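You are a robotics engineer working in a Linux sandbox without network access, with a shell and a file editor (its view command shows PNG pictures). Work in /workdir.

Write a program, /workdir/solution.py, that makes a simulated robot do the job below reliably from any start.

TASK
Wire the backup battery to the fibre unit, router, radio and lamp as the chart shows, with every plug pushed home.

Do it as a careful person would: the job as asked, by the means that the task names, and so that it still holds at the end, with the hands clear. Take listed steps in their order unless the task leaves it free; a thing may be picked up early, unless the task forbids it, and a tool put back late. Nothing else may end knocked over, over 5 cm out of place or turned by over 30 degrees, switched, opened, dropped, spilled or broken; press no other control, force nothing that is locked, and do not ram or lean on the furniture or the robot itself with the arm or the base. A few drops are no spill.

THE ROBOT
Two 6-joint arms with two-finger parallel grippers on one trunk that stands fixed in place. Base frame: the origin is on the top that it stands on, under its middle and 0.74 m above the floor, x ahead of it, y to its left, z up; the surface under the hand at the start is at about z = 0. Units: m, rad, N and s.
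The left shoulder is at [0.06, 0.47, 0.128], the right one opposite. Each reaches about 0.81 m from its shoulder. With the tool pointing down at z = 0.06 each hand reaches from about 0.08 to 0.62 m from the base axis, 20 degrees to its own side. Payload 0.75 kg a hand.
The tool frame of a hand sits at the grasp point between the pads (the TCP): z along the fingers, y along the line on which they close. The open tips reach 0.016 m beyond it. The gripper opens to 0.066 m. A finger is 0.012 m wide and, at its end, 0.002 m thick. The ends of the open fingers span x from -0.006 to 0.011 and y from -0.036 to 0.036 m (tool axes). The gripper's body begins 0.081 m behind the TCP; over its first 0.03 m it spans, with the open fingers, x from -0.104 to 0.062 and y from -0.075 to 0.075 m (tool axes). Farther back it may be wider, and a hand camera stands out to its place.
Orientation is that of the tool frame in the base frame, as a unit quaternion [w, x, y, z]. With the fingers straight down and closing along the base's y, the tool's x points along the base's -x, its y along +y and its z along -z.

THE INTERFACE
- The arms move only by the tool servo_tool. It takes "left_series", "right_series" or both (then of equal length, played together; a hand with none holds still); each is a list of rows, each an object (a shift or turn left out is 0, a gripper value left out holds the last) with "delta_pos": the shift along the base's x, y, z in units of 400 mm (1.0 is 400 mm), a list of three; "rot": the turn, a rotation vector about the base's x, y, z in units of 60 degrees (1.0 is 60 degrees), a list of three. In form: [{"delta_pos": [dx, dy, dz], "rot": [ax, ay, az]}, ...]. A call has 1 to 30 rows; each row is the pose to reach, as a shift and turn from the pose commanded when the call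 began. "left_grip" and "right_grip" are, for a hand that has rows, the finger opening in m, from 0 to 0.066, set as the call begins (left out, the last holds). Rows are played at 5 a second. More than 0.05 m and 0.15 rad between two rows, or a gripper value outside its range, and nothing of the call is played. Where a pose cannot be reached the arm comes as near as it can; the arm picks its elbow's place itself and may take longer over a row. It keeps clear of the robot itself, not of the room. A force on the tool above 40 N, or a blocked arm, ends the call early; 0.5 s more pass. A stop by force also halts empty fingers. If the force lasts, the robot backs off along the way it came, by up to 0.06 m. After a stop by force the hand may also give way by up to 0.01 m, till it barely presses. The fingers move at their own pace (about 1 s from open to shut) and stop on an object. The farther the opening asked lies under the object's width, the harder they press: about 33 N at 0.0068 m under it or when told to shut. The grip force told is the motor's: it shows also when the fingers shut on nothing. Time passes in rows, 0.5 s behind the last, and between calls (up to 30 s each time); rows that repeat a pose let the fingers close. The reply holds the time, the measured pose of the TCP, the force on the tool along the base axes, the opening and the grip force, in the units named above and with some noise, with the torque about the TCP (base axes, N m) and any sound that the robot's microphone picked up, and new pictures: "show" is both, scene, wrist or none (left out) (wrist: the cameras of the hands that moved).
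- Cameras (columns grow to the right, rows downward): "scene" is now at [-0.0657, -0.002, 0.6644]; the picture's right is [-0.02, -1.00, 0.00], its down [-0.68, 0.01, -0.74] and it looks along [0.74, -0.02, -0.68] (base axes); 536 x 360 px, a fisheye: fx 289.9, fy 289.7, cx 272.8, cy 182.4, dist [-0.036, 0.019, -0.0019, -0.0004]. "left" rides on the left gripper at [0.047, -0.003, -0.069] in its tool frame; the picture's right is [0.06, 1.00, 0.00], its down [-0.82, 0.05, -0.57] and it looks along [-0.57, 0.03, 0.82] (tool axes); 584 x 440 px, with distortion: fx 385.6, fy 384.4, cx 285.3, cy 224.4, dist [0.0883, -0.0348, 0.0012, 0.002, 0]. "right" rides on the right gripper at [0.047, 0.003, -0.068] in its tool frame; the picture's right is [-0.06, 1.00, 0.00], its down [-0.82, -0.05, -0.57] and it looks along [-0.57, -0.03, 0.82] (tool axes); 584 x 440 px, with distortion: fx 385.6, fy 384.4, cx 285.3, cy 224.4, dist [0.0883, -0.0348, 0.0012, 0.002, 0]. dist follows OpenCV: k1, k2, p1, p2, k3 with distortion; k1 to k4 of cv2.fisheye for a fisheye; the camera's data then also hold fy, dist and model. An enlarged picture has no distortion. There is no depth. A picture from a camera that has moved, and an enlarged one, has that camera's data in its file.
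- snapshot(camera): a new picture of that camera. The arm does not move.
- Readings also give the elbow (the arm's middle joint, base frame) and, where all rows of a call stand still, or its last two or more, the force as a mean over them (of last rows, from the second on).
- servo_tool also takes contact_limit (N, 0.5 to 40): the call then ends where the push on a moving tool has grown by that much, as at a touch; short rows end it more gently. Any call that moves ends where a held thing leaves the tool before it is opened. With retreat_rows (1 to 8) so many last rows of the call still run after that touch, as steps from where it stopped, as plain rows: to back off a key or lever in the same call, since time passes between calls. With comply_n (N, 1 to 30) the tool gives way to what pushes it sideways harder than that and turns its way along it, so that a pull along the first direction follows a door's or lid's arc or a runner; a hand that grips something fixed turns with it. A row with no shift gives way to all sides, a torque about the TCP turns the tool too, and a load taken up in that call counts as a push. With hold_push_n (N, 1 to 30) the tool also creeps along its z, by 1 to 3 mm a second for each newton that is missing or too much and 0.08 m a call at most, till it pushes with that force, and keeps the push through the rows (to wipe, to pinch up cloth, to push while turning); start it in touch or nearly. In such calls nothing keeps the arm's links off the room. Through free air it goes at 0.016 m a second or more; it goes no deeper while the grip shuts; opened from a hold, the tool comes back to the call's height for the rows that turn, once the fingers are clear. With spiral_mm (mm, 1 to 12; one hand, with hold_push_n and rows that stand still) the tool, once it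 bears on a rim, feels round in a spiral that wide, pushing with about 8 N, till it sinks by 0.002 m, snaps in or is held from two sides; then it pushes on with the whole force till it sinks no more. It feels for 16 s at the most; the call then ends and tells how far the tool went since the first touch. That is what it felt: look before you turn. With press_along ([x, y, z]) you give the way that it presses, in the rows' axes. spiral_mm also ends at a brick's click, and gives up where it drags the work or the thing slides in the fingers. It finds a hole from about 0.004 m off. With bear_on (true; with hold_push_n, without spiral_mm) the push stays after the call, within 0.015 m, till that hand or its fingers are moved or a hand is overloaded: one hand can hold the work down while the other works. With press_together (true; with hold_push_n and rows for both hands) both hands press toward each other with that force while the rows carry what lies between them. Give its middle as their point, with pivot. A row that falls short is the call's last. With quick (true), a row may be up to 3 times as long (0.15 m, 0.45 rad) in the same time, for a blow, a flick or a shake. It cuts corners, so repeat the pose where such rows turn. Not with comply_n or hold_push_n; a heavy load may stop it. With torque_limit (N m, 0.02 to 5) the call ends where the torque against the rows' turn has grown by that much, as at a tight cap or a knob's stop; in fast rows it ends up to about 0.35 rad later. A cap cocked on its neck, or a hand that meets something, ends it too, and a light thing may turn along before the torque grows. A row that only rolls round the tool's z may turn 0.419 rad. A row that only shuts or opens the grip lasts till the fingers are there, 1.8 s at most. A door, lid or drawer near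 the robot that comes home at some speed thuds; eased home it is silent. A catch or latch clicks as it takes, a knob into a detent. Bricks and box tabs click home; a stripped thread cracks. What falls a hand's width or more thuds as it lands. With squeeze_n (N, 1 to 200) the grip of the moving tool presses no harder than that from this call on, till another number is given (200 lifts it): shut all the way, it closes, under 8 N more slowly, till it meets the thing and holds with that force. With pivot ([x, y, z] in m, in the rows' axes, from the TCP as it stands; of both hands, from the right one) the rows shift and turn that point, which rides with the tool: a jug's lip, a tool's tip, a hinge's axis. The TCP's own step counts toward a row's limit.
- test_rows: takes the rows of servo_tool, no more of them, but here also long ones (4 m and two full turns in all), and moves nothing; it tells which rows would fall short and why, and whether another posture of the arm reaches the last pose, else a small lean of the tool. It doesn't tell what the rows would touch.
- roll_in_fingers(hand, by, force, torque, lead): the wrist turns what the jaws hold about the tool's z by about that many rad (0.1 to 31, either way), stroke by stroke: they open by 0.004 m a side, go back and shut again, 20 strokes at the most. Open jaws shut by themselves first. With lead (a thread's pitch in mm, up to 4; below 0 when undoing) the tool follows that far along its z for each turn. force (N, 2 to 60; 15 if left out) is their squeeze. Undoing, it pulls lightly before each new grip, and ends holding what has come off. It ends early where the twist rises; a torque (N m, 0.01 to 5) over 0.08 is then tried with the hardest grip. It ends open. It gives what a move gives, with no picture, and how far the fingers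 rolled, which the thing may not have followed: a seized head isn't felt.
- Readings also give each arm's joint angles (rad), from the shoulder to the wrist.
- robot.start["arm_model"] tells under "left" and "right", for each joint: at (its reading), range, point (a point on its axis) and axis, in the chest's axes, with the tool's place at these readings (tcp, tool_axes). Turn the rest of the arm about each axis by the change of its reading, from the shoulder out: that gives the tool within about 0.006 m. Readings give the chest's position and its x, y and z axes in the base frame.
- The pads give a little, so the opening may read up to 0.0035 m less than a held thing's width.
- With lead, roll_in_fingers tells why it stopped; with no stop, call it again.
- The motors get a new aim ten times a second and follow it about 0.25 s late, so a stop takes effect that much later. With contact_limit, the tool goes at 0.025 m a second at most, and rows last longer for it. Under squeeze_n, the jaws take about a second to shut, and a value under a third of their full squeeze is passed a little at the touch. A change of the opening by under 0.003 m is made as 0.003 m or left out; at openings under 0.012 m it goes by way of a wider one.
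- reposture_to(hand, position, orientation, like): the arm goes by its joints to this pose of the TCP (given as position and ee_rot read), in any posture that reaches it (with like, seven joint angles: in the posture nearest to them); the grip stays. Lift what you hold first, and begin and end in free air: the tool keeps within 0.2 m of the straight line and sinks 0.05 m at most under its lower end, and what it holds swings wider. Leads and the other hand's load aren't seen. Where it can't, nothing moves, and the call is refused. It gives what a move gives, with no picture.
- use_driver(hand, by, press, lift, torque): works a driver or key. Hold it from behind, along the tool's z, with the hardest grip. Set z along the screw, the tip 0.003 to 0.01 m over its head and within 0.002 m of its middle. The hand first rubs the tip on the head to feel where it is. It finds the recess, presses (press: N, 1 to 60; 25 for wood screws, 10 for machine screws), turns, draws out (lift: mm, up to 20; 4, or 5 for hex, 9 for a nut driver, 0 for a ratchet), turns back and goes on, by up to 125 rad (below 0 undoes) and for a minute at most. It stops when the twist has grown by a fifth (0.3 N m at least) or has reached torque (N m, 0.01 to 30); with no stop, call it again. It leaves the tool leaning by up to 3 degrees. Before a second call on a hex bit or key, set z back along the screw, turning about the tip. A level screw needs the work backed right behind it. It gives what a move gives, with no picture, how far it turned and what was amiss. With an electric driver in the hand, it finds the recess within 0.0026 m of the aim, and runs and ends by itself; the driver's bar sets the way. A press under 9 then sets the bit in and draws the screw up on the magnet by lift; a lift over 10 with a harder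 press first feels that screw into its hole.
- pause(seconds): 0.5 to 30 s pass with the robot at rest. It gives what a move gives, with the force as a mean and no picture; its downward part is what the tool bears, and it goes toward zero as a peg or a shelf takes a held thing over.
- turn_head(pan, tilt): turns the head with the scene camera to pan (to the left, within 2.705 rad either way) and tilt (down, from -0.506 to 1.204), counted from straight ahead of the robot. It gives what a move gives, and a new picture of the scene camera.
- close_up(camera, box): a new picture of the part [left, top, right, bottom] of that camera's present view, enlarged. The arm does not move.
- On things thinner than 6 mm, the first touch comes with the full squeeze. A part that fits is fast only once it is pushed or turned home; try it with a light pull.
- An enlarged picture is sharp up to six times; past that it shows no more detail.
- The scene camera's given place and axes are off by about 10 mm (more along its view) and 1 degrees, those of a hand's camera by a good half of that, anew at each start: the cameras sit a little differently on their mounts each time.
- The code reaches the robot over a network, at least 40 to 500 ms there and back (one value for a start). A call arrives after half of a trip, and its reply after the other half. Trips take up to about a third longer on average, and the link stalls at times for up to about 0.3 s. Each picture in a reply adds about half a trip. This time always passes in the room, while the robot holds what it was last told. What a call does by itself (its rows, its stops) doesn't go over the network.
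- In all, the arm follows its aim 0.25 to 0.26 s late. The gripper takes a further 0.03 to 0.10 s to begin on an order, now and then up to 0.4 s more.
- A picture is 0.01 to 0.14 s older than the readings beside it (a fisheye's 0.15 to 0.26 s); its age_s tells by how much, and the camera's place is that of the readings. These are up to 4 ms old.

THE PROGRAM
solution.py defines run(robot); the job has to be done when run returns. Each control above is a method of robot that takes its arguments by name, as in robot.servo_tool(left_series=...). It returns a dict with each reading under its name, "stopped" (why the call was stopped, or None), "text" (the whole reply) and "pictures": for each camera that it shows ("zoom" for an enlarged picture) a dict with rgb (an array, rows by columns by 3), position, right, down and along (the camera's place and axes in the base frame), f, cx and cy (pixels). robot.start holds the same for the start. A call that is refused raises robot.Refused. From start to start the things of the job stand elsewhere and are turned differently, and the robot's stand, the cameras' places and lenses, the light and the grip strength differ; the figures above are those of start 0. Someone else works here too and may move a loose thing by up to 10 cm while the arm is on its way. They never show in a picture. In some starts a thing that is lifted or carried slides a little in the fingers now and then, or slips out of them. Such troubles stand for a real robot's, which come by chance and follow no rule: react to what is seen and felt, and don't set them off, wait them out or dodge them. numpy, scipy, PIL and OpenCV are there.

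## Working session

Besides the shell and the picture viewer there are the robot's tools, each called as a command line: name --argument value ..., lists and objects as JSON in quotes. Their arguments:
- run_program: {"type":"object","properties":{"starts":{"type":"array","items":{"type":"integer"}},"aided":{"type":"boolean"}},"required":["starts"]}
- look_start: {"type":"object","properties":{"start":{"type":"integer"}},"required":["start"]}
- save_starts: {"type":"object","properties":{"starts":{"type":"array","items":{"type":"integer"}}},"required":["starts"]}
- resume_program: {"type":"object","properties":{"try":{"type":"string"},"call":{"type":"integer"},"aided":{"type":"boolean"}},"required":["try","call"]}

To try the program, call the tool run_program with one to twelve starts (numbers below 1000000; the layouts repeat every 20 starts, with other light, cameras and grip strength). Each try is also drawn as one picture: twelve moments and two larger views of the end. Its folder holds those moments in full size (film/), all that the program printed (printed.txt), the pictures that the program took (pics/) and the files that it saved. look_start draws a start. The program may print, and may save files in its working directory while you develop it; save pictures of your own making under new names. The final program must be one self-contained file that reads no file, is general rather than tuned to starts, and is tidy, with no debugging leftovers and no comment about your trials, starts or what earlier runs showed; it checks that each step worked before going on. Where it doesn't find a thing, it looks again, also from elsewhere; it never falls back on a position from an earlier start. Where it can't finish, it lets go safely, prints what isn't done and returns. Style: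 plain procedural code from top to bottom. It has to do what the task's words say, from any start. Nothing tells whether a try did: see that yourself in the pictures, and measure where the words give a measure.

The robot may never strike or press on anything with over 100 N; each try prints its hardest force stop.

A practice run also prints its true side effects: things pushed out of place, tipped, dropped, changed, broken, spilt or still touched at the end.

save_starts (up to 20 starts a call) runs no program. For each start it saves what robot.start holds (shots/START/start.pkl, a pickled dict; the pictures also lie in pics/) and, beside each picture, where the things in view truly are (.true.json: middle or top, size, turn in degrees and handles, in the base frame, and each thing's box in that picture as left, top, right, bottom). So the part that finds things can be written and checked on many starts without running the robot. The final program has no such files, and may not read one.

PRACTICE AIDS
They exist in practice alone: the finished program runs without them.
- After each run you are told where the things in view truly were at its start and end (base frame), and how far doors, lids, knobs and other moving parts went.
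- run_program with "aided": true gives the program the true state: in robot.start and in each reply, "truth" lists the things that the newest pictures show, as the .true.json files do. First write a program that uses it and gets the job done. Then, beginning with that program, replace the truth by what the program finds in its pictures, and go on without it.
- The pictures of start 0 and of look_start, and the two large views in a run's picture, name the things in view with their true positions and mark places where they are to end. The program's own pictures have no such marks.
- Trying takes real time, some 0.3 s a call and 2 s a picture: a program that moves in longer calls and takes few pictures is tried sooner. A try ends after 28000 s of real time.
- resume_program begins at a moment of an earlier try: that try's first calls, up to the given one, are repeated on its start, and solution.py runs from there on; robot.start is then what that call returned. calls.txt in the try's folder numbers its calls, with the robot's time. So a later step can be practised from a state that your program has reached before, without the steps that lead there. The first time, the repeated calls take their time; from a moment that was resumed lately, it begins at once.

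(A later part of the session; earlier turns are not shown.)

```bash
cd /workdir; cat src/p5_table.py src/p6_board.py
```

```text
# ---------------------------------------------------------------- finding the leads on the table

COLOURS = (*MIX, 'glare')
# The free part of the table, in the board's frame.
BOARD_EDGE, TABLE_FRONT, TABLE_SIDE = 0.022, 0.28, 0.58
# The ways a plug may lie: level, on its edge, rolled or pitched.
TILTS = (0 * X, np.pi / 2 * X, 0.52 * X, -0.52 * X, 1.05 * X, -1.05 * X, 0.35 * Y, -0.35 * Y)
# Where to look for a plug, counted from where it should be: outwards in long steps, and later in between.
SEARCH_STEPS = [0.075 * step for step in sorted(range(-14, 15), key=lambda step: abs(step) + 3.5 * (step % 2))]


def colour_of(rgb):
    """The number of the lead colour that each pixel is nearest to; in glare, orange and yellow both look cream."""
    red, green, blue = np.moveaxis(np.asarray(rgb, float), -1, 0)
    cream = (green > np.maximum(190, 0.87 * red)) & (blue > 0.6 * red) & (blue < 0.83 * green)
    return np.select([blue > 1.35 * red, cream, blue > 0.68 * red, green > np.minimum(0.52 * red + 0.8 * blue, 0.93 * red)],
                     [COLOURS.index(name) for name in ('blue', 'glare', 'white', 'yellow')], COLOURS.index('orange'))


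def lead_colours(rgb, wood):
    """The number of the colour in each pixel, or -1 where it does not stand out from the wood."""
    colours, ratio = colour_of(rgb), rgb / (wood + 1.0)
    return np.where(np.where(colours == COLOURS.index('blue'), ratio[..., 2] > 1.3, ratio[..., :2].mean(-1) > 1.27), colours, -1)


def table_map(job, hand, view, middle, half, level=0.0):
    """The table round a point as seen from above, 1 mm a cell: the cells, which are seen, and the lead colour in each."""
    xs, ys = (middle[k] + np.arange(-half[k], half[k], 0.001) for k in (0, 1))
    cells = np.stack(np.meshgrid(xs, ys, [level + 0.005], indexing='ij'), -1)[:, :, 0]
    pixels = project(view, cells)
    free = np.ones(view.rgb.shape[:2], np.uint8)
    for corners in fingers(opening(job, hand)):
        longer = np.r_[corners, corners[4:] + (corners[4:] - corners[:4]) * 0.3]
        cv2.fillConvexPoly(free, np.clip(hull_of(view, placed(longer, *view.tool))[1], -9000, 9000).astype(np.int32), 0)
    for socket in [socket for socket in job.sockets.values() if socket.filled]:
        corners = placed(box((-0.045, 0.0), *[(-0.013, 0.013)] * 2), socket.place, socket.axes)
        cv2.fillConvexPoly(free, np.clip(hull_of(view, corners)[1], -9000, 9000).astype(np.int32), 0)
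    free = cv2.erode(free, np.ones((7, 7)), borderValue=0)
    ahead, across, _ = np.moveaxis((cells - job.board.place) @ job.board.axes, -1, 0)
    seen = (sample(free, pixels) > 0) & (ahead > BOARD_EDGE) & (np.abs(across) < TABLE_SIDE)
    rgb = sample(view.rgb, pixels)
    if seen.any():
        wood = np.median(rgb[seen], axis=0)
        # Near the front edge, the floor begins where all that follows is pale.
        pale = cv2.medianBlur(((rgb[..., 1] > 1.4 * wood[1]) & (ahead > TABLE_FRONT)).astype(np.uint8), 9)
        seen &= cv2.dilate(np.minimum.accumulate(pale[::-1])[::-1], np.ones((7, 7))) == 0
        rgb[~seen] = wood
    return SimpleNamespace(cells=cells, seen=seen, colours=np.where(seen, lead_colours(rgb, cv2.medianBlur(rgb, 51)), -1))


def plug_guesses(table, colour):
    """Where the map holds something of this colour with the outline of a plug, the likeliest first."""
    own = (table.colours == COLOURS.index(colour)).astype(np.float32)
    own_or_hidden = np.maximum(own, 0.5 * ((table.colours >= 0) | ~table.seen)).astype(np.float32)
    x, y = np.mgrid[-30:31, -30:31]
    scores, angles = [], np.arange(0, 360, 10)
    for angle in angles:
        along, across = x * heading(angle)[0] + y * heading(angle)[1], abs(y * heading(angle)[0] - x * heading(angle)[1])
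        body, collar = (abs(along) < 13) & (across < 5.5), (abs(along + 22) < 6) & (across < 2.5)
        flanks, ahead = (abs(along) < 18) & (abs(across - 12.5) < 2), (abs(along - 22) < 5) & (across < 7)
        scores.append(cv2.filter2D(own_or_hidden, -1, body / body.sum(), borderType=cv2.BORDER_CONSTANT)
                      + cv2.filter2D(own, -1, 0.3 * (body / body.sum() + collar / collar.sum() - ahead / ahead.sum())
                                     - flanks / flanks.sum(), borderType=cv2.BORDER_CONSTANT))
    best, guesses = np.max(scores, 0), []
    while best.max() > 1.1 and len(guesses) < 6:
        row, column = np.unravel_index(best.argmax(), best.shape)
        guesses.append(SimpleNamespace(place=table.cells[row, column], score=best.max(),
                                       axes=turn(Z * np.radians(angles[np.argmax(scores, 0)[row, column]]))))
        cv2.circle(best, (int(column), int(row)), 30, 0, -1)
    return guesses


def fit_plug(view, colour, kind, place, axes, spread, covers, reaches=(12, 8, 5, 3, 2)):
    fit = SimpleNamespace(place=place, axes=axes)
    for mix, contrast, stage in ((MIX[colour], 20, reaches), (ANY_MIX, 12, (3, 2, 2))):
        fit = fit_shape(view, [(plug_body(kind), mix)], fit.place, fit.axes, spread, contrast,
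                        [*covers, placed(plug_collar(0.0005), fit.place, fit.axes)], stage)
    return SimpleNamespace(colour=colour, kind=kind, **vars(fit))


def has_colour(view, plug):
    """Whether enough of the body shows the plug's colour; another lead or glare may lie over it."""
    points = placed(box(np.linspace(-0.012, 0.012, 9), np.linspace(-0.005, 0.005, 7), (-0.002, 0.002)), plug.place, plug.axes)
    colours = colour_of(sample(view.smooth, project(view, points)[None]))
    return np.mean(colours == COLOURS.index(plug.colour)) > 0.25 * max(0.4, np.mean(colours != COLOURS.index('glare')))


def is_backwards(view, plug):
    """Whether the lead runs on from where the metal tip should be, rather than from behind the body."""
    fan = np.array([[(x, y * max(0.002, x / 2 - 0.01), 0.0) for y in np.linspace(-1, 1, 9)] for x in np.linspace(0.02, 0.034, 15)])
    wood, shares = np.median(view.rgb[::8, ::8], axis=(0, 1)), []
    for end in (1, -1):
        pixels = project(view, placed(end * fan, plug.place, plug.axes))
        own = lead_colours(sample(view.smooth, pixels), wood) == COLOURS.index(plug.colour)
        shares.append(np.where(np.all((pixels > 0) & (pixels < view.rgb.shape[1::-1]), -1), own, 0.5).max(1).mean())
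    return shares[0] > shares[1] + 0.35


def match_plug(view, colour, kind, place, axes, reach, covers):
    """Fit a whole plug near a pose; its score counts body, collar and tip, and favours one that lies level on the table."""
    parts = [(plug_body(kind), MIX[colour]), (plug_collar(), MIX[colour]), (plug_tip(kind), METAL_MIX)]
    span = np.linalg.norm(place - view.place)
    spread = [0.05 * span] * 3 + [0.03 if kind == 'round' else 0.1, 0.06, 0.1]
    _, slid = slide_shape(view, parts, place, axes, reach, 40, np.linspace(-1, 1, 9) * (0.01 + 0.07 * span), covers)
    fit = fit_shape(view, parts, slid, axes, spread, 20, covers, (12, 8, 5))
    plug = fit_plug(view, colour, kind, fit.place, fit.axes, spread, covers, (3, 2))
    covers = [*covers, placed(plug_body(kind), plug.place, plug.axes)]
    collar, metal = (slide_shape(view, [part], plug.place, plug.axes, 0.0005, 25, covers=covers)[0] for part in parts[1:])
    off_table = max(0.0, abs(plug.place[2] - place[2] - 0.003) - 0.004 - 0.06 * span)
    plug.score = (plug.share + 0.4 * metal + 0.3 * collar - 15 * off_table
                  - 0.35 * min(abs(plug.axes[2, 1]), 0.4) - 0.2 * abs(plug.axes[2, 0]))
    return plug


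def best_match(view, colour, kinds, place, bearing, reach, covers):
    """The kind and tilt of plug that fit best near a pose, with how far that kind leads over the others."""
    fits = []
    for count, vector in enumerate(TILTS):
        fits += [match_plug(view, colour, kind, place, turn(Z * np.radians(bearing)) @ turn(vector), reach, covers)
                 for kind in kinds if kind != 'round' or not vector[0]]
        plug = max(fits, key=lambda fit: fit.score)
        # A flat plug on its edge looks much like a round one, so that is always tried.
        if plug.score > 1.42 and count:
            break
    plug.lead = plug.score - max([fit.score for fit in fits if fit.kind != plug.kind], default=0.0)
    return plug


def recognise_plug(job, hand, guess, colour, kinds):
    """Enlarge a guess; gives the plug there, or None."""
    view = close_up(job, hand, guess.place + box(*[(-0.033, 0.033)] * 2, [0.0]))
    if view is None:
        return None
    covers = finger_covers(job, hand, view)
    plug = SimpleNamespace(score=-np.inf)
    for reach, turned in ((0.006, 0), (0.014, 0), (0.014, 14), (0.014, -14)):
        match = best_match(view, colour, kinds, guess.place, bearing_of(guess.axes) + turned, reach, covers)
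        if is_backwards(view, match):
            match = best_match(view, colour, kinds, guess.place, bearing_of(guess.axes) + turned + 180, reach, covers)
        plug = max(plug, match, key=lambda fit: fit.score)
        if plug.score > 1.1:
            break
    trace('recognise', colour, plug.kind, plug.score, plug.share, 'lead', plug.lead, plug.place, 'bearing', bearing_of(plug.axes), 'tilt', np.degrees(np.arcsin(plug.axes[2, :2])), reach, turned)
    if plug.share < 0.5 or plug.score < (0.7 if plug.share > 0.85 else 0.83) or not has_colour(view, plug):
        return None
    # Its size tells only roughly how far off it is, but it cannot lie under the table's top.
    ray = plug.place - view.place
    lowest = 0.003 if np.linalg.norm(ray) > 0.2 else job.level[hand]
    plug.place = plug.place + ray * max(0.0, lowest - plug.place[2]) / ray[2]
    return plug


def look_down(job, across):
    """Look at the table from above, at this distance to the left; gives the hand that looks and the table's map."""
    hand = 'left' if across > (-0.03 if job.busy == 'left' else 0.03) else 'right'
    ahead, stand = job.board.place[0] + 0.16, SIDE[hand] * max(0.11, abs(across))
    for height in (0.32, 0.30, 0.28):
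        pose = aim_camera(job, hand, np.array([ahead, stand, height]), (ahead - 0.005, across, 0), 50 * stand)
        if reachable(hand, *pose):
            break
    travel(job, hand, *pose, grip=0.066)
    return hand, table_map(job, hand, snapshot(job, hand), (ahead + 0.01, across), (0.165, 0.18))


def find_plug(job, socket):
    """Look over the table for a socket's loose plug, from where it is thought to lie outwards."""
    glimpsed, job.glimpsed = job.glimpsed, None
    if glimpsed:
        return glimpsed
    mate = job.sockets[socket.mate]
    looks = [socket.lies + step for step in SEARCH_STEPS if abs(socket.lies + step - job.board.place[1]) < TABLE_SIDE]
    for count, across in enumerate(looks):
        hand, table = look_down(job, across)
        guesses = plug_guesses(table, socket.colour)
        trace('look', hand, across, [np.r_[guess.place[:2], guess.score] for guess in guesses])
        for guess in sorted(guesses, key=lambda guess: (guess.score < 1.4, abs(guess.place[1] - socket.lies)))[:3]:
            plug = recognise_plug(job, hand, guess, socket.colour, sorted({socket.kind, mate.kind}))
            if plug and plug.lead > 0.15:
                if plug.kind == socket.kind:
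                    return plug
            elif guess.score > 1.3 and np.abs(guess.place[1] - np.array(looks[:count + 1])).min() > 0.05:
                looks.insert(count + 1, guess.place[1])
            elif plug and (mate.filled or abs(plug.place[1] - socket.lies) < abs(plug.place[1] - mate.lies)):
                # Its tip does not tell which end this is, but the other end is elsewhere.
                plug.kind = socket.kind
                return plug
    raise Lost('no loose %s plug is in sight' % socket.colour)


# ---------------------------------------------------------------- the board and its sockets

# Each socket's kind, its distance to the left of the battery's middle, and how much nearer its plate's glare makes it look.
SOCKETS = {'9 V': ('round', -0.075, 0.0011), '12 V': ('round', -0.025, 0.0011),
           'USB A': ('flat', 0.025, 0.0), 'USB B': ('flat', 0.075, 0.0),
           'router': ('round', -0.202, 0.0009), 'fibre unit': ('round', -0.346, 0.0),
           'radio': ('small', 0.198, 0.0002), 'lamp': ('round', 0.346, 0.0008)}
PORTS = tuple(SOCKETS)[:4]
SOCKET_HEIGHT = 0.042
INWARDS = np.diag([-1.0, -1.0, 1.0])


def match_ports(view, face):
    """How well and where a row of dark holes in light plates lies on the upright plane at this distance."""
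    ys, zs = np.arange(-0.30, 0.26, 0.001), np.arange(0.01, 0.075, 0.001)
    cells = np.stack(np.meshgrid([face], ys, zs, indexing='ij'), -1)[0]
    light = sample(view.smooth.min(2), project(view, cells))
    scores = []
    for kind, across, _ in (SOCKETS[port] for port in PORTS):
        wide = round((KINDS[kind].plate[0] + KINDS[kind].hole[0]) * 250)
        rim = np.min([np.roll(light, step, (0, 1)) for step in ((wide, 0), (-wide, 0), (0, 5), (0, -5))], axis=0)
        spot = cv2.dilate(np.clip((rim - light) / (rim + 20), 0, 1), np.ones((3, 3)))
        scores.append(np.roll(spot, -round(across * 1000), 0))
    total = np.sort(scores, axis=0)[:3].mean(0)
    return total.max(), cells[np.unravel_index(total.argmax(), total.shape)]


def find_board(job):
    """Find the battery's ports; the devices stand in a row with them."""
    for hand, stand, towards in (('left', 0.13, 0.0), ('right', -0.13, -0.03), ('left', 0.17, 0.07), ('right', -0.17, -0.1)):
        travel(job, hand, *aim_camera(job, hand, np.array([0.47, stand, 0.21]), (0.30, towards, 0.04), 15 * SIDE[hand]),
               grip=0.066)
        view = snapshot(job, hand)
        score, place = max((match_ports(view, face) for face in np.arange(0.23, 0.385, 0.005)), key=lambda match: match[0])
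        parts = [(corners - Y * SOCKETS[port][1], mix) for port in PORTS for corners, mix in socket_parts(SOCKETS[port][0])]
        fit = fit_shape(view, parts, place, INWARDS, [0.01] * 3 + [0.05] * 3, 15, finger_covers(job, hand, view), (4, 3, 2, 2))
        trace('board', score, place, fit.share, fit.place)
        if score > 0.2 and fit.share > 0.84:
            job.board = SimpleNamespace(place=fit.place * [1, 1, 0], axes=np.eye(3))
            return
    raise Setback('the battery is not in sight')


def tool_for(place, axes, held):
    """The tool pose that puts what it holds, given in the tool's frame, at this pose."""
    tool_axes = axes @ held.axes.T
    return place - tool_axes @ held.place, tool_axes


def plug_before(socket, gap):
    """The pose of a plug whose tip is this far in front of the socket."""
    return socket.place - socket.axes[:, 0] * (gap + KINDS[socket.kind].length + BODY / 2), socket.axes


def find_hole(view, socket, reach):
    """How clearly and where, near a socket's place, a dark hole lies in a light plate."""
    size = np.array(KINDS[socket.kind].hole)
    steps = np.arange(-reach, reach, 0.0004)
    shifts = np.stack(np.meshgrid([0.0], steps, steps), -1).reshape(-1, 1, 3)
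    hole, plate = (sample(view.smooth.min(2), project(view, placed(shifts + section(0, ring, ring[1] / 2), socket.place, socket.axes)))
                   for ring in (0.55 * size, size + 0.0045))
    light = np.percentile(plate, 20, axis=1)
    scores = (light - hole.max(1)) / (light + 20)
    return scores.max(), placed(shifts[scores > scores.max() - 0.05].mean(0)[0], socket.place, socket.axes)


def fit_socket(view, socket, parts, reach, covers):
    """Find a socket whose hole is in full view."""
    score, place = find_hole(view, socket, reach)
    _, place = slide_shape(view, parts, place, socket.axes, 0.0015, 40, np.linspace(-reach, reach, 13), covers)
    spread = [reach / 3] * 3 + [0.06 if len(parts) > 1 else 0.001] * 3
    fit = fit_shape(view, parts, place, socket.axes, spread, 10, covers, (6, 4, 3, 2, 2))
    trace(' hole', score)
    fit.share *= score > 0.4
    return fit


def look_at_socket(job, socket, parts, reach):
    """Stand the empty hand in front of a socket, as it will hold the plug; gives the hand and the socket's fit."""
    hand = 'left' if socket.place[1] > 0.03 else 'right'
    axes = hand_axes(10 * SIDE[hand], 12)
    place = socket.place + [0.06, 0, 0.03]
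    travel(job, hand, place, axes, grip=0.045, heights=(0.07, 0.1, 0.14, 0.18))
    view = close_up(job, hand, placed(box((-0.03, 0), *[(-0.016 - reach, 0.016 + reach)] * 2), socket.place, socket.axes))
    if view is None:
        raise Setback('the socket of the %s is out of view' % socket.name)
    return hand, fit_socket(view, socket, parts, reach, finger_covers(job, hand, view))


def find_sockets(job):
    """Look at each socket from near by, and lay the board's frame along them."""
    job.sockets, fits = {}, {}
    for name in ('radio', 'lamp', 'USB B', 'USB A', '12 V', '9 V', 'router', 'fibre unit'):
        kind, across, _ = SOCKETS[name]
        socket = SimpleNamespace(name=name, kind=kind, axes=job.board.axes @ INWARDS, across=across, filled=False,
                                 place=placed([0, across, SOCKET_HEIGHT], job.board.place, job.board.axes))
        for parts, reach in zip(socket_shapes(kind), (0.016, 0.024, 0.024, 0.02)):
            hand, fit = look_at_socket(job, socket, parts, reach)
            trace('socket', name, fit.share, fit.place, np.degrees(turn_vector(fit.axes @ INWARDS)))
            if fit.share > 0.6:
                break
        else:
            raise Setback('the socket of the %s is not in sight' % name)
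        socket.place = fit.place
        job.sockets[name] = socket
        fits.setdefault(hand, []).append(fit)
        offsets = np.array([known.across for known in job.sockets.values()])
        places = np.array([known.place for known in job.sockets.values()])
        spread = offsets - offsets.mean()
        job.board.axes = turn(-Z * (spread @ places[:, 0]) / (spread @ spread + 0.005))
        job.board.place = (places.mean(0) - job.board.axes[:, 1] * offsets.mean()) * [1, 1, 0]
        # The sockets are level and of one height, so the slant and height at which a hand sees them tell its errors.
        for hand, seen in fits.items():
            job.tilt[hand] = turn(np.median([turn_vector(fit.axes @ INWARDS @ job.board.axes.T) for fit in seen], axis=0))
            job.level[hand] = np.median([fit.place[2] for fit in seen]) - SOCKET_HEIGHT


def calibrate_cameras(job):
    for hand in HANDS:
        for across in (0.40, 0.30, 0.22, 0.35):
            travel(job, hand, *aim_camera(job, hand, np.array([0.48, across * SIDE[hand], 0.28]),
                                          (0.46, across * SIDE[hand], 0), 20 * SIDE[hand]), grip=0.04, heights=(0.2,))
            set_grip(job, hand, 0.04)
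            view = close_up(job, hand, placed(box((-0.015, 0.02), (-0.042, 0.042), [0.016]), *tool_pose(job, hand)))
            if calibrate_camera(job, hand, view):
                break
        else:
            raise Setback('the %s fingertips are not in sight' % hand)
```

```bash
cd /workdir; cat src/p7_pick.py
```

```text
# ---------------------------------------------------------------- picking plugs up and laying them down
# A grip is a hand with a facing (180 when the plug points away from the camera, else 0), a pitch and a roll.

PAD_MIDDLE = 0.004
PUSH_GRIP = -0.005
LOOSE_SHIFTS = (0.0, PUSH_GRIP, 0.004, -0.009, 0.008)
COLLAR_GRIP = -BODY / 2 - 0.008
LEANS = (0, 10, -10, 20, -20)
PITCHES, ROUND_ROLLS = range(-40, 31, 10), range(-30, 31, 10)
LOOK_HEIGHTS = (0.06, 0.025)
CARRY_HEIGHTS = (0.085, 0.12, 0.16, 0.2)
# Above this opening, the fingers hold a flat plug rolled, by two opposite edges.
ACROSS_CORNERS = 0.0174


def bearing_of(axes):
    return np.degrees(np.arctan2(axes[1, 0], axes[0, 0]))


def lying(kind, place, bearing):
    return SimpleNamespace(kind=kind, place=np.r_[place[:2], KINDS[kind].body[1] / 2], axes=turn(Z * np.radians(bearing)))


def on_edge(plug):
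    return plug.kind != 'round' and abs(plug.axes[2, 1]) > 0.8


def grip_pose(plug, grip, shift=PUSH_GRIP):
    """The tool pose that holds a plug this far ahead of its middle, the fingertips just off the table."""
    pitch = np.radians(grip.pitch)
    slope = np.clip(np.arcsin(plug.axes[2, 0]), -0.35, 0.35)
    axes = turn(Z * np.radians(bearing_of(plug.axes))) @ turn(-Y * slope) @ hand_axes(grip.facing, grip.pitch, grip.roll)
    depth = 0.016 - (KINDS[plug.kind].body[1] / 2 - 0.0004 - 0.005 * abs(np.sin(pitch))) / np.cos(pitch)
    return plug.place + plug.axes[:, 0] * shift - axes @ [PAD_MIDDLE, 0, depth], axes


def meets_plugs(job, place, axes):
    """Whether the open fingers, coming down to this pose, would meet a plug that sits in a socket."""
    points = [socket.place + X * ahead for socket in job.sockets.values() if socket.filled for ahead in (0.012, 0.025, 0.038)]
    return any(np.all(np.abs((point - place) @ axes[:, :2]) < (0.022, 0.036)) for point in points)


def can_take(job, plug, grip, slack):
    place, axes = grip_pose(plug, grip)
    return (feasible(job, grip.hand, place, axes, slack) and not meets_plugs(job, place, axes)
            and reachable(grip.hand, place - axes[:, 2] * 0.045, axes, slack - 0.005))


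def turns_short_way(hand, first, second):
    """Whether the wrist gets from one pose to the other without winding the lead round the long way."""
    midway = forward(hand, (inverse(hand, *first) + inverse(hand, *second)) / 2)[1]
    return midway[:2, 1] @ unit(first[1][:2, 1] + second[1][:2, 1] + 1e-9) > 0.5


def upright_grip(job, plug, hand, facing, slack, pitches, rolls, best_pitch=3):
    """The least leaning grip with this hand and facing that reaches the plug, or None."""
    for pitch, roll in sorted(product(pitches, rolls), key=lambda lean: np.hypot(lean[0] - best_pitch, 1.6 * lean[1])):
        grip = SimpleNamespace(hand=hand, facing=facing, pitch=pitch, roll=roll)
        if can_take(job, plug, grip, slack):
            return grip
    return None


def push_pose(job, socket, grip, gap, shift=PUSH_GRIP):
    """The tool pose that holds a plug with this grip, its tip at a gap from the socket."""
    place, axes = plug_before(altered(socket, axes=job.board.axes @ INWARDS), gap)
    place, axes = grip_pose(altered(socket, place=place, axes=axes), altered(grip, roll=grip.lean), shift)
    return place, job.tilt[grip.hand] @ axes


def joint_ways(jacobian, way):
    """Which way each joint turns when the tool moves along a way."""
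    return np.sign(np.linalg.solve(jacobian, np.r_[way, 0, 0, 0]))


def stances(job, socket, shift, leans, hands=HANDS):
    """The hands, pitches and sideways leans for a push into a socket; first those where least friction shows as force."""
    grips = [SimpleNamespace(hand=hand, facing=180, pitch=pitch, roll=0, lean=lean)
             for hand in hands for pitch in (10, 12, 14, 18, 22, 26, 30, 34) for lean in leans]
    for slack in (0.004, 0.0, -0.004, -0.008):
        found = [grip for grip in grips if all(feasible(job, grip.hand, *push_pose(job, socket, grip, gap, shift), slack)
                                               for gap in (-KINDS[socket.kind].length, 0.005))]
        if found:
            break
    for grip in found:
        jacobian = forward(grip.hand, inverse(grip.hand, *push_pose(job, socket, grip, 0.0, shift)))[2]
        friction = np.linalg.solve(jacobian.T, FRICTION * STIFFNESS * joint_ways(jacobian, -X))[:3]
        grip.cost = np.linalg.norm(1.5 * friction - 15 * X) + 0.4 * abs(grip.pitch - 18) + 0.2 * abs(grip.lean)
    return sorted(found, key=lambda grip: grip.cost)[:10]


def pushing_grip(job, plug, socket, slack):
    """A grip that takes the plug where it lies and can push it into the socket, or None."""
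    for roll in LEANS if plug.kind == 'round' else (0, 8, -8):
        for stance in socket.stances:
            grip = altered(stance, roll=roll)
            if can_take(job, plug, grip, slack) and turns_short_way(grip.hand, grip_pose(plug, grip),
                                                                    push_pose(job, socket, grip, 0)):
                return grip
    return None


def free_spots(job, plug, wanted):
    """Places on the table for a plug, first those near the wanted one and clear of the other leads."""
    _, table = look_down(job, wanted[1])
    others = (table.colours >= 0) & (table.colours != COLOURS.index(plug.colour))
    room = cv2.distanceTransform((~others).astype(np.uint8), cv2.DIST_L2, 3) / 1000
    spots = []
    for cell, free in zip(table.cells[::15, ::15].reshape(-1, 3), room[::15, ::15].ravel()):
        ahead, across, _ = (cell - job.board.place) @ job.board.axes
        if 0.07 < ahead < 0.23 and abs(across) < 0.52:
            spots.append((np.linalg.norm(cell[:2] - wanted[:2]) + 8 * max(0.0, 0.035 - free), cell))
    return [cell for _, cell in sorted(spots, key=lambda spot: spot[0])]


def loose_grips(job, plug, holds, slack, rolls):
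    """The least leaning grip for each hand and facing, the best first; after setbacks the other facing gets its turn."""
    grips = filter(None, [upright_grip(job, plug, hand, facing, slack, PITCHES, rolls) for hand, facing in holds])
    wanted = 180 * (job.setbacks // 2 % 2)
    return sorted(grips, key=lambda grip: np.hypot(grip.pitch, 1.6 * grip.roll) + 6 * (grip.facing != wanted))


def plan_lay(job, plug, grips, spots, turn_by, rolls):
    """The first spot where one of the grips can lay the plug down, so turned; gives that grip, the plug and the grip there."""
    for cell, grip in product(spots, grips):
        laid = lying(plug.kind, cell, bearing_of(plug.axes) + turn_by)
        pitches = [pitch for pitch in PITCHES if abs(pitch - grip.pitch) <= 20]
        put = upright_grip(job, laid, grip.hand, grip.facing, 0.0, pitches, rolls, grip.pitch)
        if put and turns_short_way(grip.hand, grip_pose(plug, grip), grip_pose(laid, put)):
            # Taken with the pitch that it is laid down with, the plug comes down level.
            alike = altered(grip, pitch=put.pitch)
            return alike if can_take(job, plug, alike, 0.012) else grip, laid, put
    return None


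def plan_shift(job, plug, holds, spots, turn_by):
    """Choose a grip, one of the spots and the grip to lay the plug down there, turned as far as the wrist allows."""
    for slack, share in ((0.012, 1.0), (0.012, 0.6), (0.0, 1.0), (0.012, 0.3), (0.0, 0.5), (0.0, 0.0)):
        # The fingers roll a flat plug with them, and too far rolled it ends on its edge.
        rolls = ROUND_ROLLS if plug.kind == 'round' else LEANS[:3] if slack else LEANS
        plan = plan_lay(job, plug, loose_grips(job, plug, holds, slack, rolls), spots, share * turn_by, rolls)
        if plan:
            return plan
    raise Setback('the %s plug lies out of reach' % plug.colour)


def seen_from(table, plug):
    """How far each cell of the map lies ahead of a plug's middle, and to its left."""
    return np.moveaxis((table.cells - plug.place) @ turn(Z * np.radians(bearing_of(plug.axes))), -1, 0)[:2]


def stretch_of(table, lead, plug, place, radius):
    """The stretch of a lead that lies round a place, as if it were a round plug that points roughly like this one."""
    cells = table.cells[lead & (np.linalg.norm(table.cells[..., :2] - place[:2], axis=-1) < radius)]
    if not len(cells):
        raise Setback('a lead is no longer where it was')
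    way = np.linalg.svd(cells - cells.mean(0), full_matrices=False)[2][0]
    way = way * np.copysign(1, way @ plug.axes[:, 0])
    return lying('round', cells.mean(0), np.degrees(np.arctan2(way[1], way[0])))


def lead_against(job, table, plug, rather):
    """Where to take a loose lead that lies on or beside a plug, if there is one, and which way to move it off."""
    along, across = seen_from(table, plug)
    ring, near = np.hypot(along, across), (np.abs(along) < 0.012) & (np.abs(across) < KINDS[plug.kind].body[0] / 2 + 0.006)
    taken = [plug.colour] + [socket.colour for socket in job.sockets.values() if socket.filled]
    for colour in [colour for colour in MIX if colour not in taken]:
        own = (table.colours == COLOURS.index(colour)).astype(np.uint8)
        pieces = cv2.connectedComponents(cv2.dilate(own, np.ones((7, 7))))[1] * own
        counts = np.bincount(pieces[near & (own > 0)], minlength=1)
        lead = pieces == counts.argmax()
        cord = lead & (cv2.morphologyEx(own, cv2.MORPH_OPEN, np.ones((8, 8))) == 0)
        free = (table.colours < 0) | (cv2.dilate(cord.astype(np.uint8), np.ones((5, 5))) > 0)
        room = cv2.distanceTransform(cv2.medianBlur(free.astype(np.uint8), 3), cv2.DIST_L2, 3) / 1000
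        fit_to_take = cord & (ring > 0.033) & (room > 0.007) & ((along > 0) | (np.abs(across) > 0.014))
        worth = np.where(fit_to_take, np.minimum(room, 0.016) - 0.3 * ring + 0.1 * along, -1)
        if counts.max() > 25 and fit_to_take.any():
            beside = stretch_of(table, lead, plug, plug.place, 0.025)
            away = beside.axes[:, 1] * np.sign((beside.place - plug.place + 0.006 * rather) @ beside.axes[:, 1])
            return stretch_of(table, cord, plug, table.cells.reshape(-1, 3)[worth.argmax()], 0.012), away
    return None, None


def cluttered(table, plug, shift, within):
    """How much of the other leads lies this near to the plug's left and right sides, where the fingers would come down."""
    along, across = seen_from(table, plug)
    beside = np.abs(across) - KINDS[plug.kind].body[0] / 2
    other = (table.colours >= 0) & (table.colours != COLOURS.index(plug.colour))
    near = other & (np.abs(along - shift) < 0.007) & (beside > 0.0005) & (beside < within)
    return np.array([np.sum(near & (across > 0)), np.sum(near & (across < 0))])


def clear_landing(job, table, plug, grip, shift):
    """The first place from this shift towards a plug's tip where both its sides are free; else the shift itself."""
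    for landing in shift + np.array([0.0, 0.007, 0.013, 0.019]):
        pose = grip_pose(plug, grip, landing)
        if cluttered(table, plug, landing, 0.009).sum() < 6 and feasible(job, grip.hand, *pose, -0.004) and not meets_plugs(job, *pose):
            return landing
    return shift


def rolled_like(axes, model):
    across = unit(np.cross(np.cross(axes[:, 0], model[:, 1]), axes[:, 0]))
    return np.c_[axes[:, 0], across, np.cross(axes[:, 0], across)]


def in_tool(view, plug):
    """A plug's pose, and its tip, in the frame of the tool that carries the camera."""
    place, axes = (plug.place - view.tool[0]) @ view.tool[1], view.tool[1].T @ plug.axes
    tip = place + axes[:, 0] * (BODY / 2 + KINDS[plug.kind].length)
    return altered(plug, place=place, axes=axes, tip=tip)


def held_now(job, hand, plug):
    """Look at the plug between the fingers; gives its pose in the tool's frame."""
    view = close_up(job, hand, placed(plug.place + box(*[(-0.017, 0.017)] * 2, [0.0]), *tool_pose(job, hand)))
    half = KINDS[plug.kind].body[0] / 2
    pads = [placed(box((-0.004, 0.010), (side * (half - 0.002), side * (half + 0.003)), (0.0105, 0.011)), *view.tool)
            for side in (1, -1)]
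    place, axes = placed(plug.place, *view.tool), view.tool[1] @ plug.axes
    spread = [0.003, 0.002, 0.003, 0.2 if plug.kind == 'round' else 0.03, 0.15, 0.05]
    fit = max((fit_plug(view, plug.colour, plug.kind, place, axes @ turn(X * roll), spread, pads, (8, 6, 4, 3))
               for roll in ((0.0, 0.2) if plug.kind == 'round' else (0.0,))), key=lambda candidate: candidate.share)
    for pitch in (0.0, 0.2, -0.2) if fit.share < 0.8 else ():
        tilted = axes @ turn(Y * pitch)
        _, slid = slide_shape(view, [(plug_body(plug.kind), MIX[plug.colour])], place, tilted, 0.007, 40, (-0.002, 0.002), pads)
        fit = max(fit, fit_plug(view, plug.colour, plug.kind, slid, tilted, spread, pads, (16, 12, 8, 5, 3)),
                  key=lambda candidate: candidate.share)
    if plug.kind == 'round':
        fit.axes = rolled_like(fit.axes, axes)
    elif fit.share < 0.9 and opening(job, hand) > ACROSS_CORNERS:
        spread[3] = 0.15
        fit = max([fit] + [fit_plug(view, plug.colour, plug.kind, place, axes @ turn(X * roll), spread, pads)
                           for roll in (0.3, -0.3, 0.6, -0.6)], key=lambda candidate: candidate.share)
    fit = in_tool(view, fit)
    trace('held', fit.share, fit.place * 1000, fit.tip * 1000, np.degrees(turn_vector(fit.axes @ np.diag([-1, 1, -1.]))), opening(job, hand))
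    if fit.share < 0.55 or abs(fit.place[1]) > 0.003:
        raise Setback('the %s plug is not between the fingers' % plug.colour)
    return fit


def rolled_to_meet(job, plug, grip):
    """The grip, rolled as far as the arm can to meet the sides of a flat plug that does not lie level."""
    roll = np.degrees(np.arctan(plug.axes[2, 1] / plug.axes[2, 2])) * np.cos(np.radians(grip.facing))
    if plug.kind == 'round' or plug.share < 0.9 or abs(roll - grip.roll) < 12:
        return grip
    grips = [altered(grip, roll=roll) for roll in np.linspace(np.clip(roll, -30, 30), grip.roll, 5)]
    return next((grip for grip in grips if can_take(job, plug, grip, 0.0)), grip)


def carry_cord(job, stretch, take, laid, put, level, by_way_of=()):
    """Pinch a stretch of a lead where the table has this level, and lay it down elsewhere."""
    hand, (place, axes), (end, end_axes) = take.hand, grip_pose(stretch, take, 0.0), grip_pose(laid, put, 0.0)
    place[2] += level - 0.003
    trace('move lead', stretch.place, bearing_of(stretch.axes), laid.place, vars(take), vars(put))
    move(job, hand, (place - axes[:, 2] * 0.035, axes), pace=0.015, grip=0.022)
    nudge(job, hand, place - axes[:, 2] * 0.016, axes)
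    move(job, hand, (place, axes), pace=0.004)
    job.holding = 'loose'
    set_grip(job, hand, 0.0)
    trace(' lead held', opening(job, hand), (tool_pose(job, hand)[0] - place) * 1000)
    move(job, hand, (place + Z * 0.022, axes), *((point, end_axes) for point in (*by_way_of, end + Z * 0.018, end + Z * 0.005)),
         pace=0.008)
    let_go(job, hand, 0.022)


def move_lead_off(job, grip, table, plug, rather):
    """Take a loose lead that lies against a plug and lay it a little way off; gives whether there was one to move."""
    stretch, away = lead_against(job, table, plug, rather)
    take = stretch and upright_grip(job, stretch, grip.hand, grip.facing, 0.0, PITCHES, LEANS)
    for way in (0.055, 0.04, 0.025) if take else ():
        laid = altered(stretch, place=stretch.place + way * away)
        put = upright_grip(job, laid, grip.hand, grip.facing, 0.0, PITCHES, ROUND_ROLLS)
        if put and (laid.place - job.board.place) @ job.board.axes[:, 0] < TABLE_FRONT - 0.015:
            carry_cord(job, stretch, take, laid, put, min(plug.place[2] - KINDS[plug.kind].body[1] / 2, 0.002))
            return True
    return False


def hover(job, plug, grip):
    """Hold the hand over a plug; gives the map round it."""
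    hand, (place, axes) = grip.hand, grip_pose(plug, grip)
    travel(job, hand, place + axes @ [0.0 if grip.facing else 0.012, 0, -LOOK_HEIGHTS[0]], axes, grip=0.05)
    return table_map(job, hand, snapshot(job, hand), plug.place, (0.06, 0.06), job.level[hand] if grip.facing else 0.0)


def look_closely(job, plug, grip):
    """Gives the map round a plug, and the plug as seen from just above."""
    table = hover(job, plug, grip)
    guesses = [altered(guess, axes=plug.axes) for guess in plug_guesses(table, plug.colour)
               if abs(guess.axes[:, 0] @ plug.axes[:, 0]) > 0.8]
    for guess in guesses[:1] + [plug]:
        seen = recognise_plug(job, grip.hand, guess, plug.colour, [plug.kind])
        if seen:
            return table, seen
    raise Setback('the %s plug is no longer where it was' % plug.colour)


def pick_up(job, plug, grip, shifts, firmly=False):
    """Take a plug off the table, where its sides are free; gives the pose it should have in the tool's frame."""
    hand, width = grip.hand, KINDS[plug.kind].body[0]
    table, seen = look_closely(job, plug, grip)
    # A lead that lies on top may be wound round the plug's own, so it is tried to either side.
    for rather in (X, -X):
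        if not move_lead_off(job, grip, table, seen, unit(rather + 0.7 * plug.axes[:, 0])):
            break
        for _ in range(2):
            plug.place = seen.place
            table, seen = look_closely(job, plug, grip)
            if np.linalg.norm(seen.place - plug.place) < 0.02:
                break
    if firmly:
        grip = rolled_to_meet(job, seen, grip)
    shifts = [shift for shift in np.roll(shifts, job.setbacks) if feasible(job, hand, *grip_pose(seen, grip, shift), -0.004)]
    shift = min(shifts, key=lambda shift: cluttered(table, seen, shift, 0.009).sum() // 6, default=0.0)
    landing = clear_landing(job, table, seen, grip, shift)
    crowded = cluttered(table, seen, landing, 0.003).sum() >= 6
    trace('pick', plug.colour, plug.kind, vars(grip), seen.place, bearing_of(seen.axes), shift, cluttered(table, seen, shift, 0.009), cluttered(table, seen, shift, 0.003), 'SWEEP %.3f' % landing if landing > shift else '')
    if not shifts or seen.axes[:, 0] @ plug.axes[:, 0] < 0.5 or (firmly and (crowded or on_edge(seen))):
        job.glimpsed = seen
        raise Setback('the %s plug cannot be taken this way' % plug.colour)
    # Where another lead is near, the finger comes down close to the plug and wedges the two apart.
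    left, right = np.where(cluttered(table, seen, landing, 0.009) < 8, 0.0055, 0.0012)
    aside = heading(bearing_of(seen.axes) + 90) * (left - right) / 2
    place, axes = grip_pose(seen, grip, landing)
    nudge(job, hand, place + aside - axes[:, 2] * LOOK_HEIGHTS[1], axes)
    nearer = recognise_plug(job, hand, seen, plug.colour, [plug.kind])
    if nearer and nearer.axes[:, 0] @ seen.axes[:, 0] > 0.5:
        seen = nearer
    place, axes = grip_pose(seen, grip, shift)
    ahead = heading(bearing_of(seen.axes))
    set_grip(job, hand, width + left + right)
    nudge(job, hand, place + aside + ahead * (landing - shift) - axes[:, 2] * 0.014, axes)
    if landing > shift:
        # The open fingers sweep a lead that crosses the plug back off its body.
        move(job, hand, *((place + ahead * way + Z * 0.001, axes) for way in (landing - shift, -0.005)), pace=0.003)
    move(job, hand, (place + aside + Z * (0.002 if crowded else -0.001 if firmly else 0.0), axes), pace=0.004)
    trace(' down', (tool_pose(job, hand)[0] - place) @ axes * 1000, place[2])
    if firmly and (place - tool_pose(job, hand)[0]) @ axes[:, 2] > 0.005:
        raise Setback('the fingers do not get down beside the %s plug' % plug.colour)
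    job.holding = 'loose'
    set_grip(job, hand, 0.0)
    least = KINDS[plug.kind].body[0 if firmly else 1] - 0.004
    if least < opening(job, hand) < width + (0.0025 if firmly else 0.004):
        lifted = place + Z * 0.035 + X * max(0.0, job.board.place[0] + 0.06 - place[0]), axes
        move(job, hand, (place + Z * 0.015, axes), lifted, pace=0.008)
        if opening(job, hand) > least:
            seen.place, seen.axes = (seen.place - place) @ axes * [1, 0, 1], hand_axes(grip.facing, grip.pitch).T
            return seen
    raise Setback('the fingers missed the %s plug' % plug.colour)


def let_go(job, hand, width=0.032):
    """Open the fingers and draw them straight back."""
    set_grip(job, hand, width)
    job.holding = None
    place, axes = tool_pose(job, hand)
    move(job, hand, (place - axes[:, 2] * 0.03, axes), pace=0.008)
    renew_command(job, hand)


def plan_tip_over(job, plug, grips, spots, slant):
    """A grip, and the poses that lay down a flat plug that stands on its edge, rolled this way; or None."""
    bearing = bearing_of(plug.axes)
    bearings = sorted(bearing + np.arange(-90, 91, 30), key=lambda turned: abs(wrap(turned - 180)))
    for farthest, turned, cell, grip in product((120, 90, 60), bearings, spots[::4], grips):
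        # It is rolled past level in the air for its lead to follow, and then let go at a slant.
        steps = [(0, 0.12), (farthest / 2, 0.13), (farthest, 0.14), (70, 0.08), (50, 0.03), (50, 0.009)]
        laid, side, poses = lying(plug.kind, cell, turned), -slant if grip.facing else slant, []
        for roll, height in steps[::-1]:
            place, axes = grip_pose(laid, altered(grip, pitch=0, roll=roll * side), 0.0)
            if not feasible(job, grip.hand, place + Z * height, axes):
                break
            poses.insert(0, (place + Z * height, axes))
        if len(poses) == len(steps) and turns_short_way(grip.hand, grip_pose(plug, grip), poses[0]):
            return grip, poses
    return None


def tip_over(job, plug, socket, grip, spots):
    """Lay down flat a plug that is held by its broad sides; gives whether there was room for it."""
    for slant in socket.slants:
        plan = plan_tip_over(job, plug, [grip], spots, slant)
        if plan:
            # The twist in the lead may let it fall to one side only, so next time the other side comes first.
            hand, poses, socket.slants = grip.hand, plan[1], [-slant]
            trace('tip over', poses[-1][0], slant, np.degrees(np.arccos(-poses[2][1][2, 2])))
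            travel(job, hand, *poses[0], heights=CARRY_HEIGHTS, pace=0.02)
            move(job, hand, *poses[1:-1], pace=0.015)
            move(job, hand, poses[-1], pace=0.006)
            let_go(job, hand, opening(job, hand) + 0.016)
            socket.lies = poses[-1][0][1]
            return True
    socket.slants = [socket.slants[0], -socket.slants[0]]
    return False


def shift_plug(job, plug, socket, spots, turn_by, by_way_of=None):
    """Lay a socket's plug down at one of the spots, turned; gives it as laid, or None if it had to be tipped over instead."""
    holds, socket.laid = list(product(HANDS, (0, 180))), None
    tipping = on_edge(plug) and plan_tip_over(job, plug, loose_grips(job, plug, holds, 0.0, LEANS), spots, socket.slants[0])
    grip, laid, put = plan_shift(job, plug, [(tipping[0].hand, tipping[0].facing)] if tipping else holds, spots, turn_by)
    trace('shift', plug.place, bearing_of(plug.axes), 'to', laid.place, bearing_of(laid.axes), vars(put))
    pick_up(job, plug, grip, LOOSE_SHIFTS)
    hand, (place, axes) = grip.hand, grip_pose(laid, put, 0.0)
    if plug.kind != 'round' and opening(job, hand) < 0.013 and tip_over(job, plug, socket, grip, spots):
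        return None
    if by_way_of is not None:
        # A plug that is turned high over the table twists its lead, so it comes down first.
        travel(job, hand, by_way_of, tool_pose(job, hand)[1], heights=CARRY_HEIGHTS, pace=0.02)
        move(job, hand, (np.r_[by_way_of[:2], 0.07], tool_pose(job, hand)[1]), pace=0.02)
    # The plug comes in tip first, so that its lead trails straight behind it and does not swing it round.
    behind = [place - laid.axes[:, 0] * run + Z * (0.02 + 0.2 * run) for run in (0.15, 0.12, 0.09, 0.06, 0.03, 0.0)]
    behind = next((point for point in behind if feasible(job, hand, point, lean_to_reach(job, hand, point, axes), -0.001)
                   and np.linalg.norm(wrist_offset(hand, point, axes)) < REACH + 0.06), behind[-1])
    trace(' trail', behind, place)
    if by_way_of is None:
        travel(job, hand, behind, axes, heights=CARRY_HEIGHTS, pace=0.02)
    move(job, hand, (behind, axes), (place + Z * 0.015, axes), pace=0.015)
    move(job, hand, (place + Z * 0.002, axes), pace=0.006)
    let_go(job, hand, opening(job, hand) + 0.016)
    socket.lies = laid.place[1]
    return laid
```

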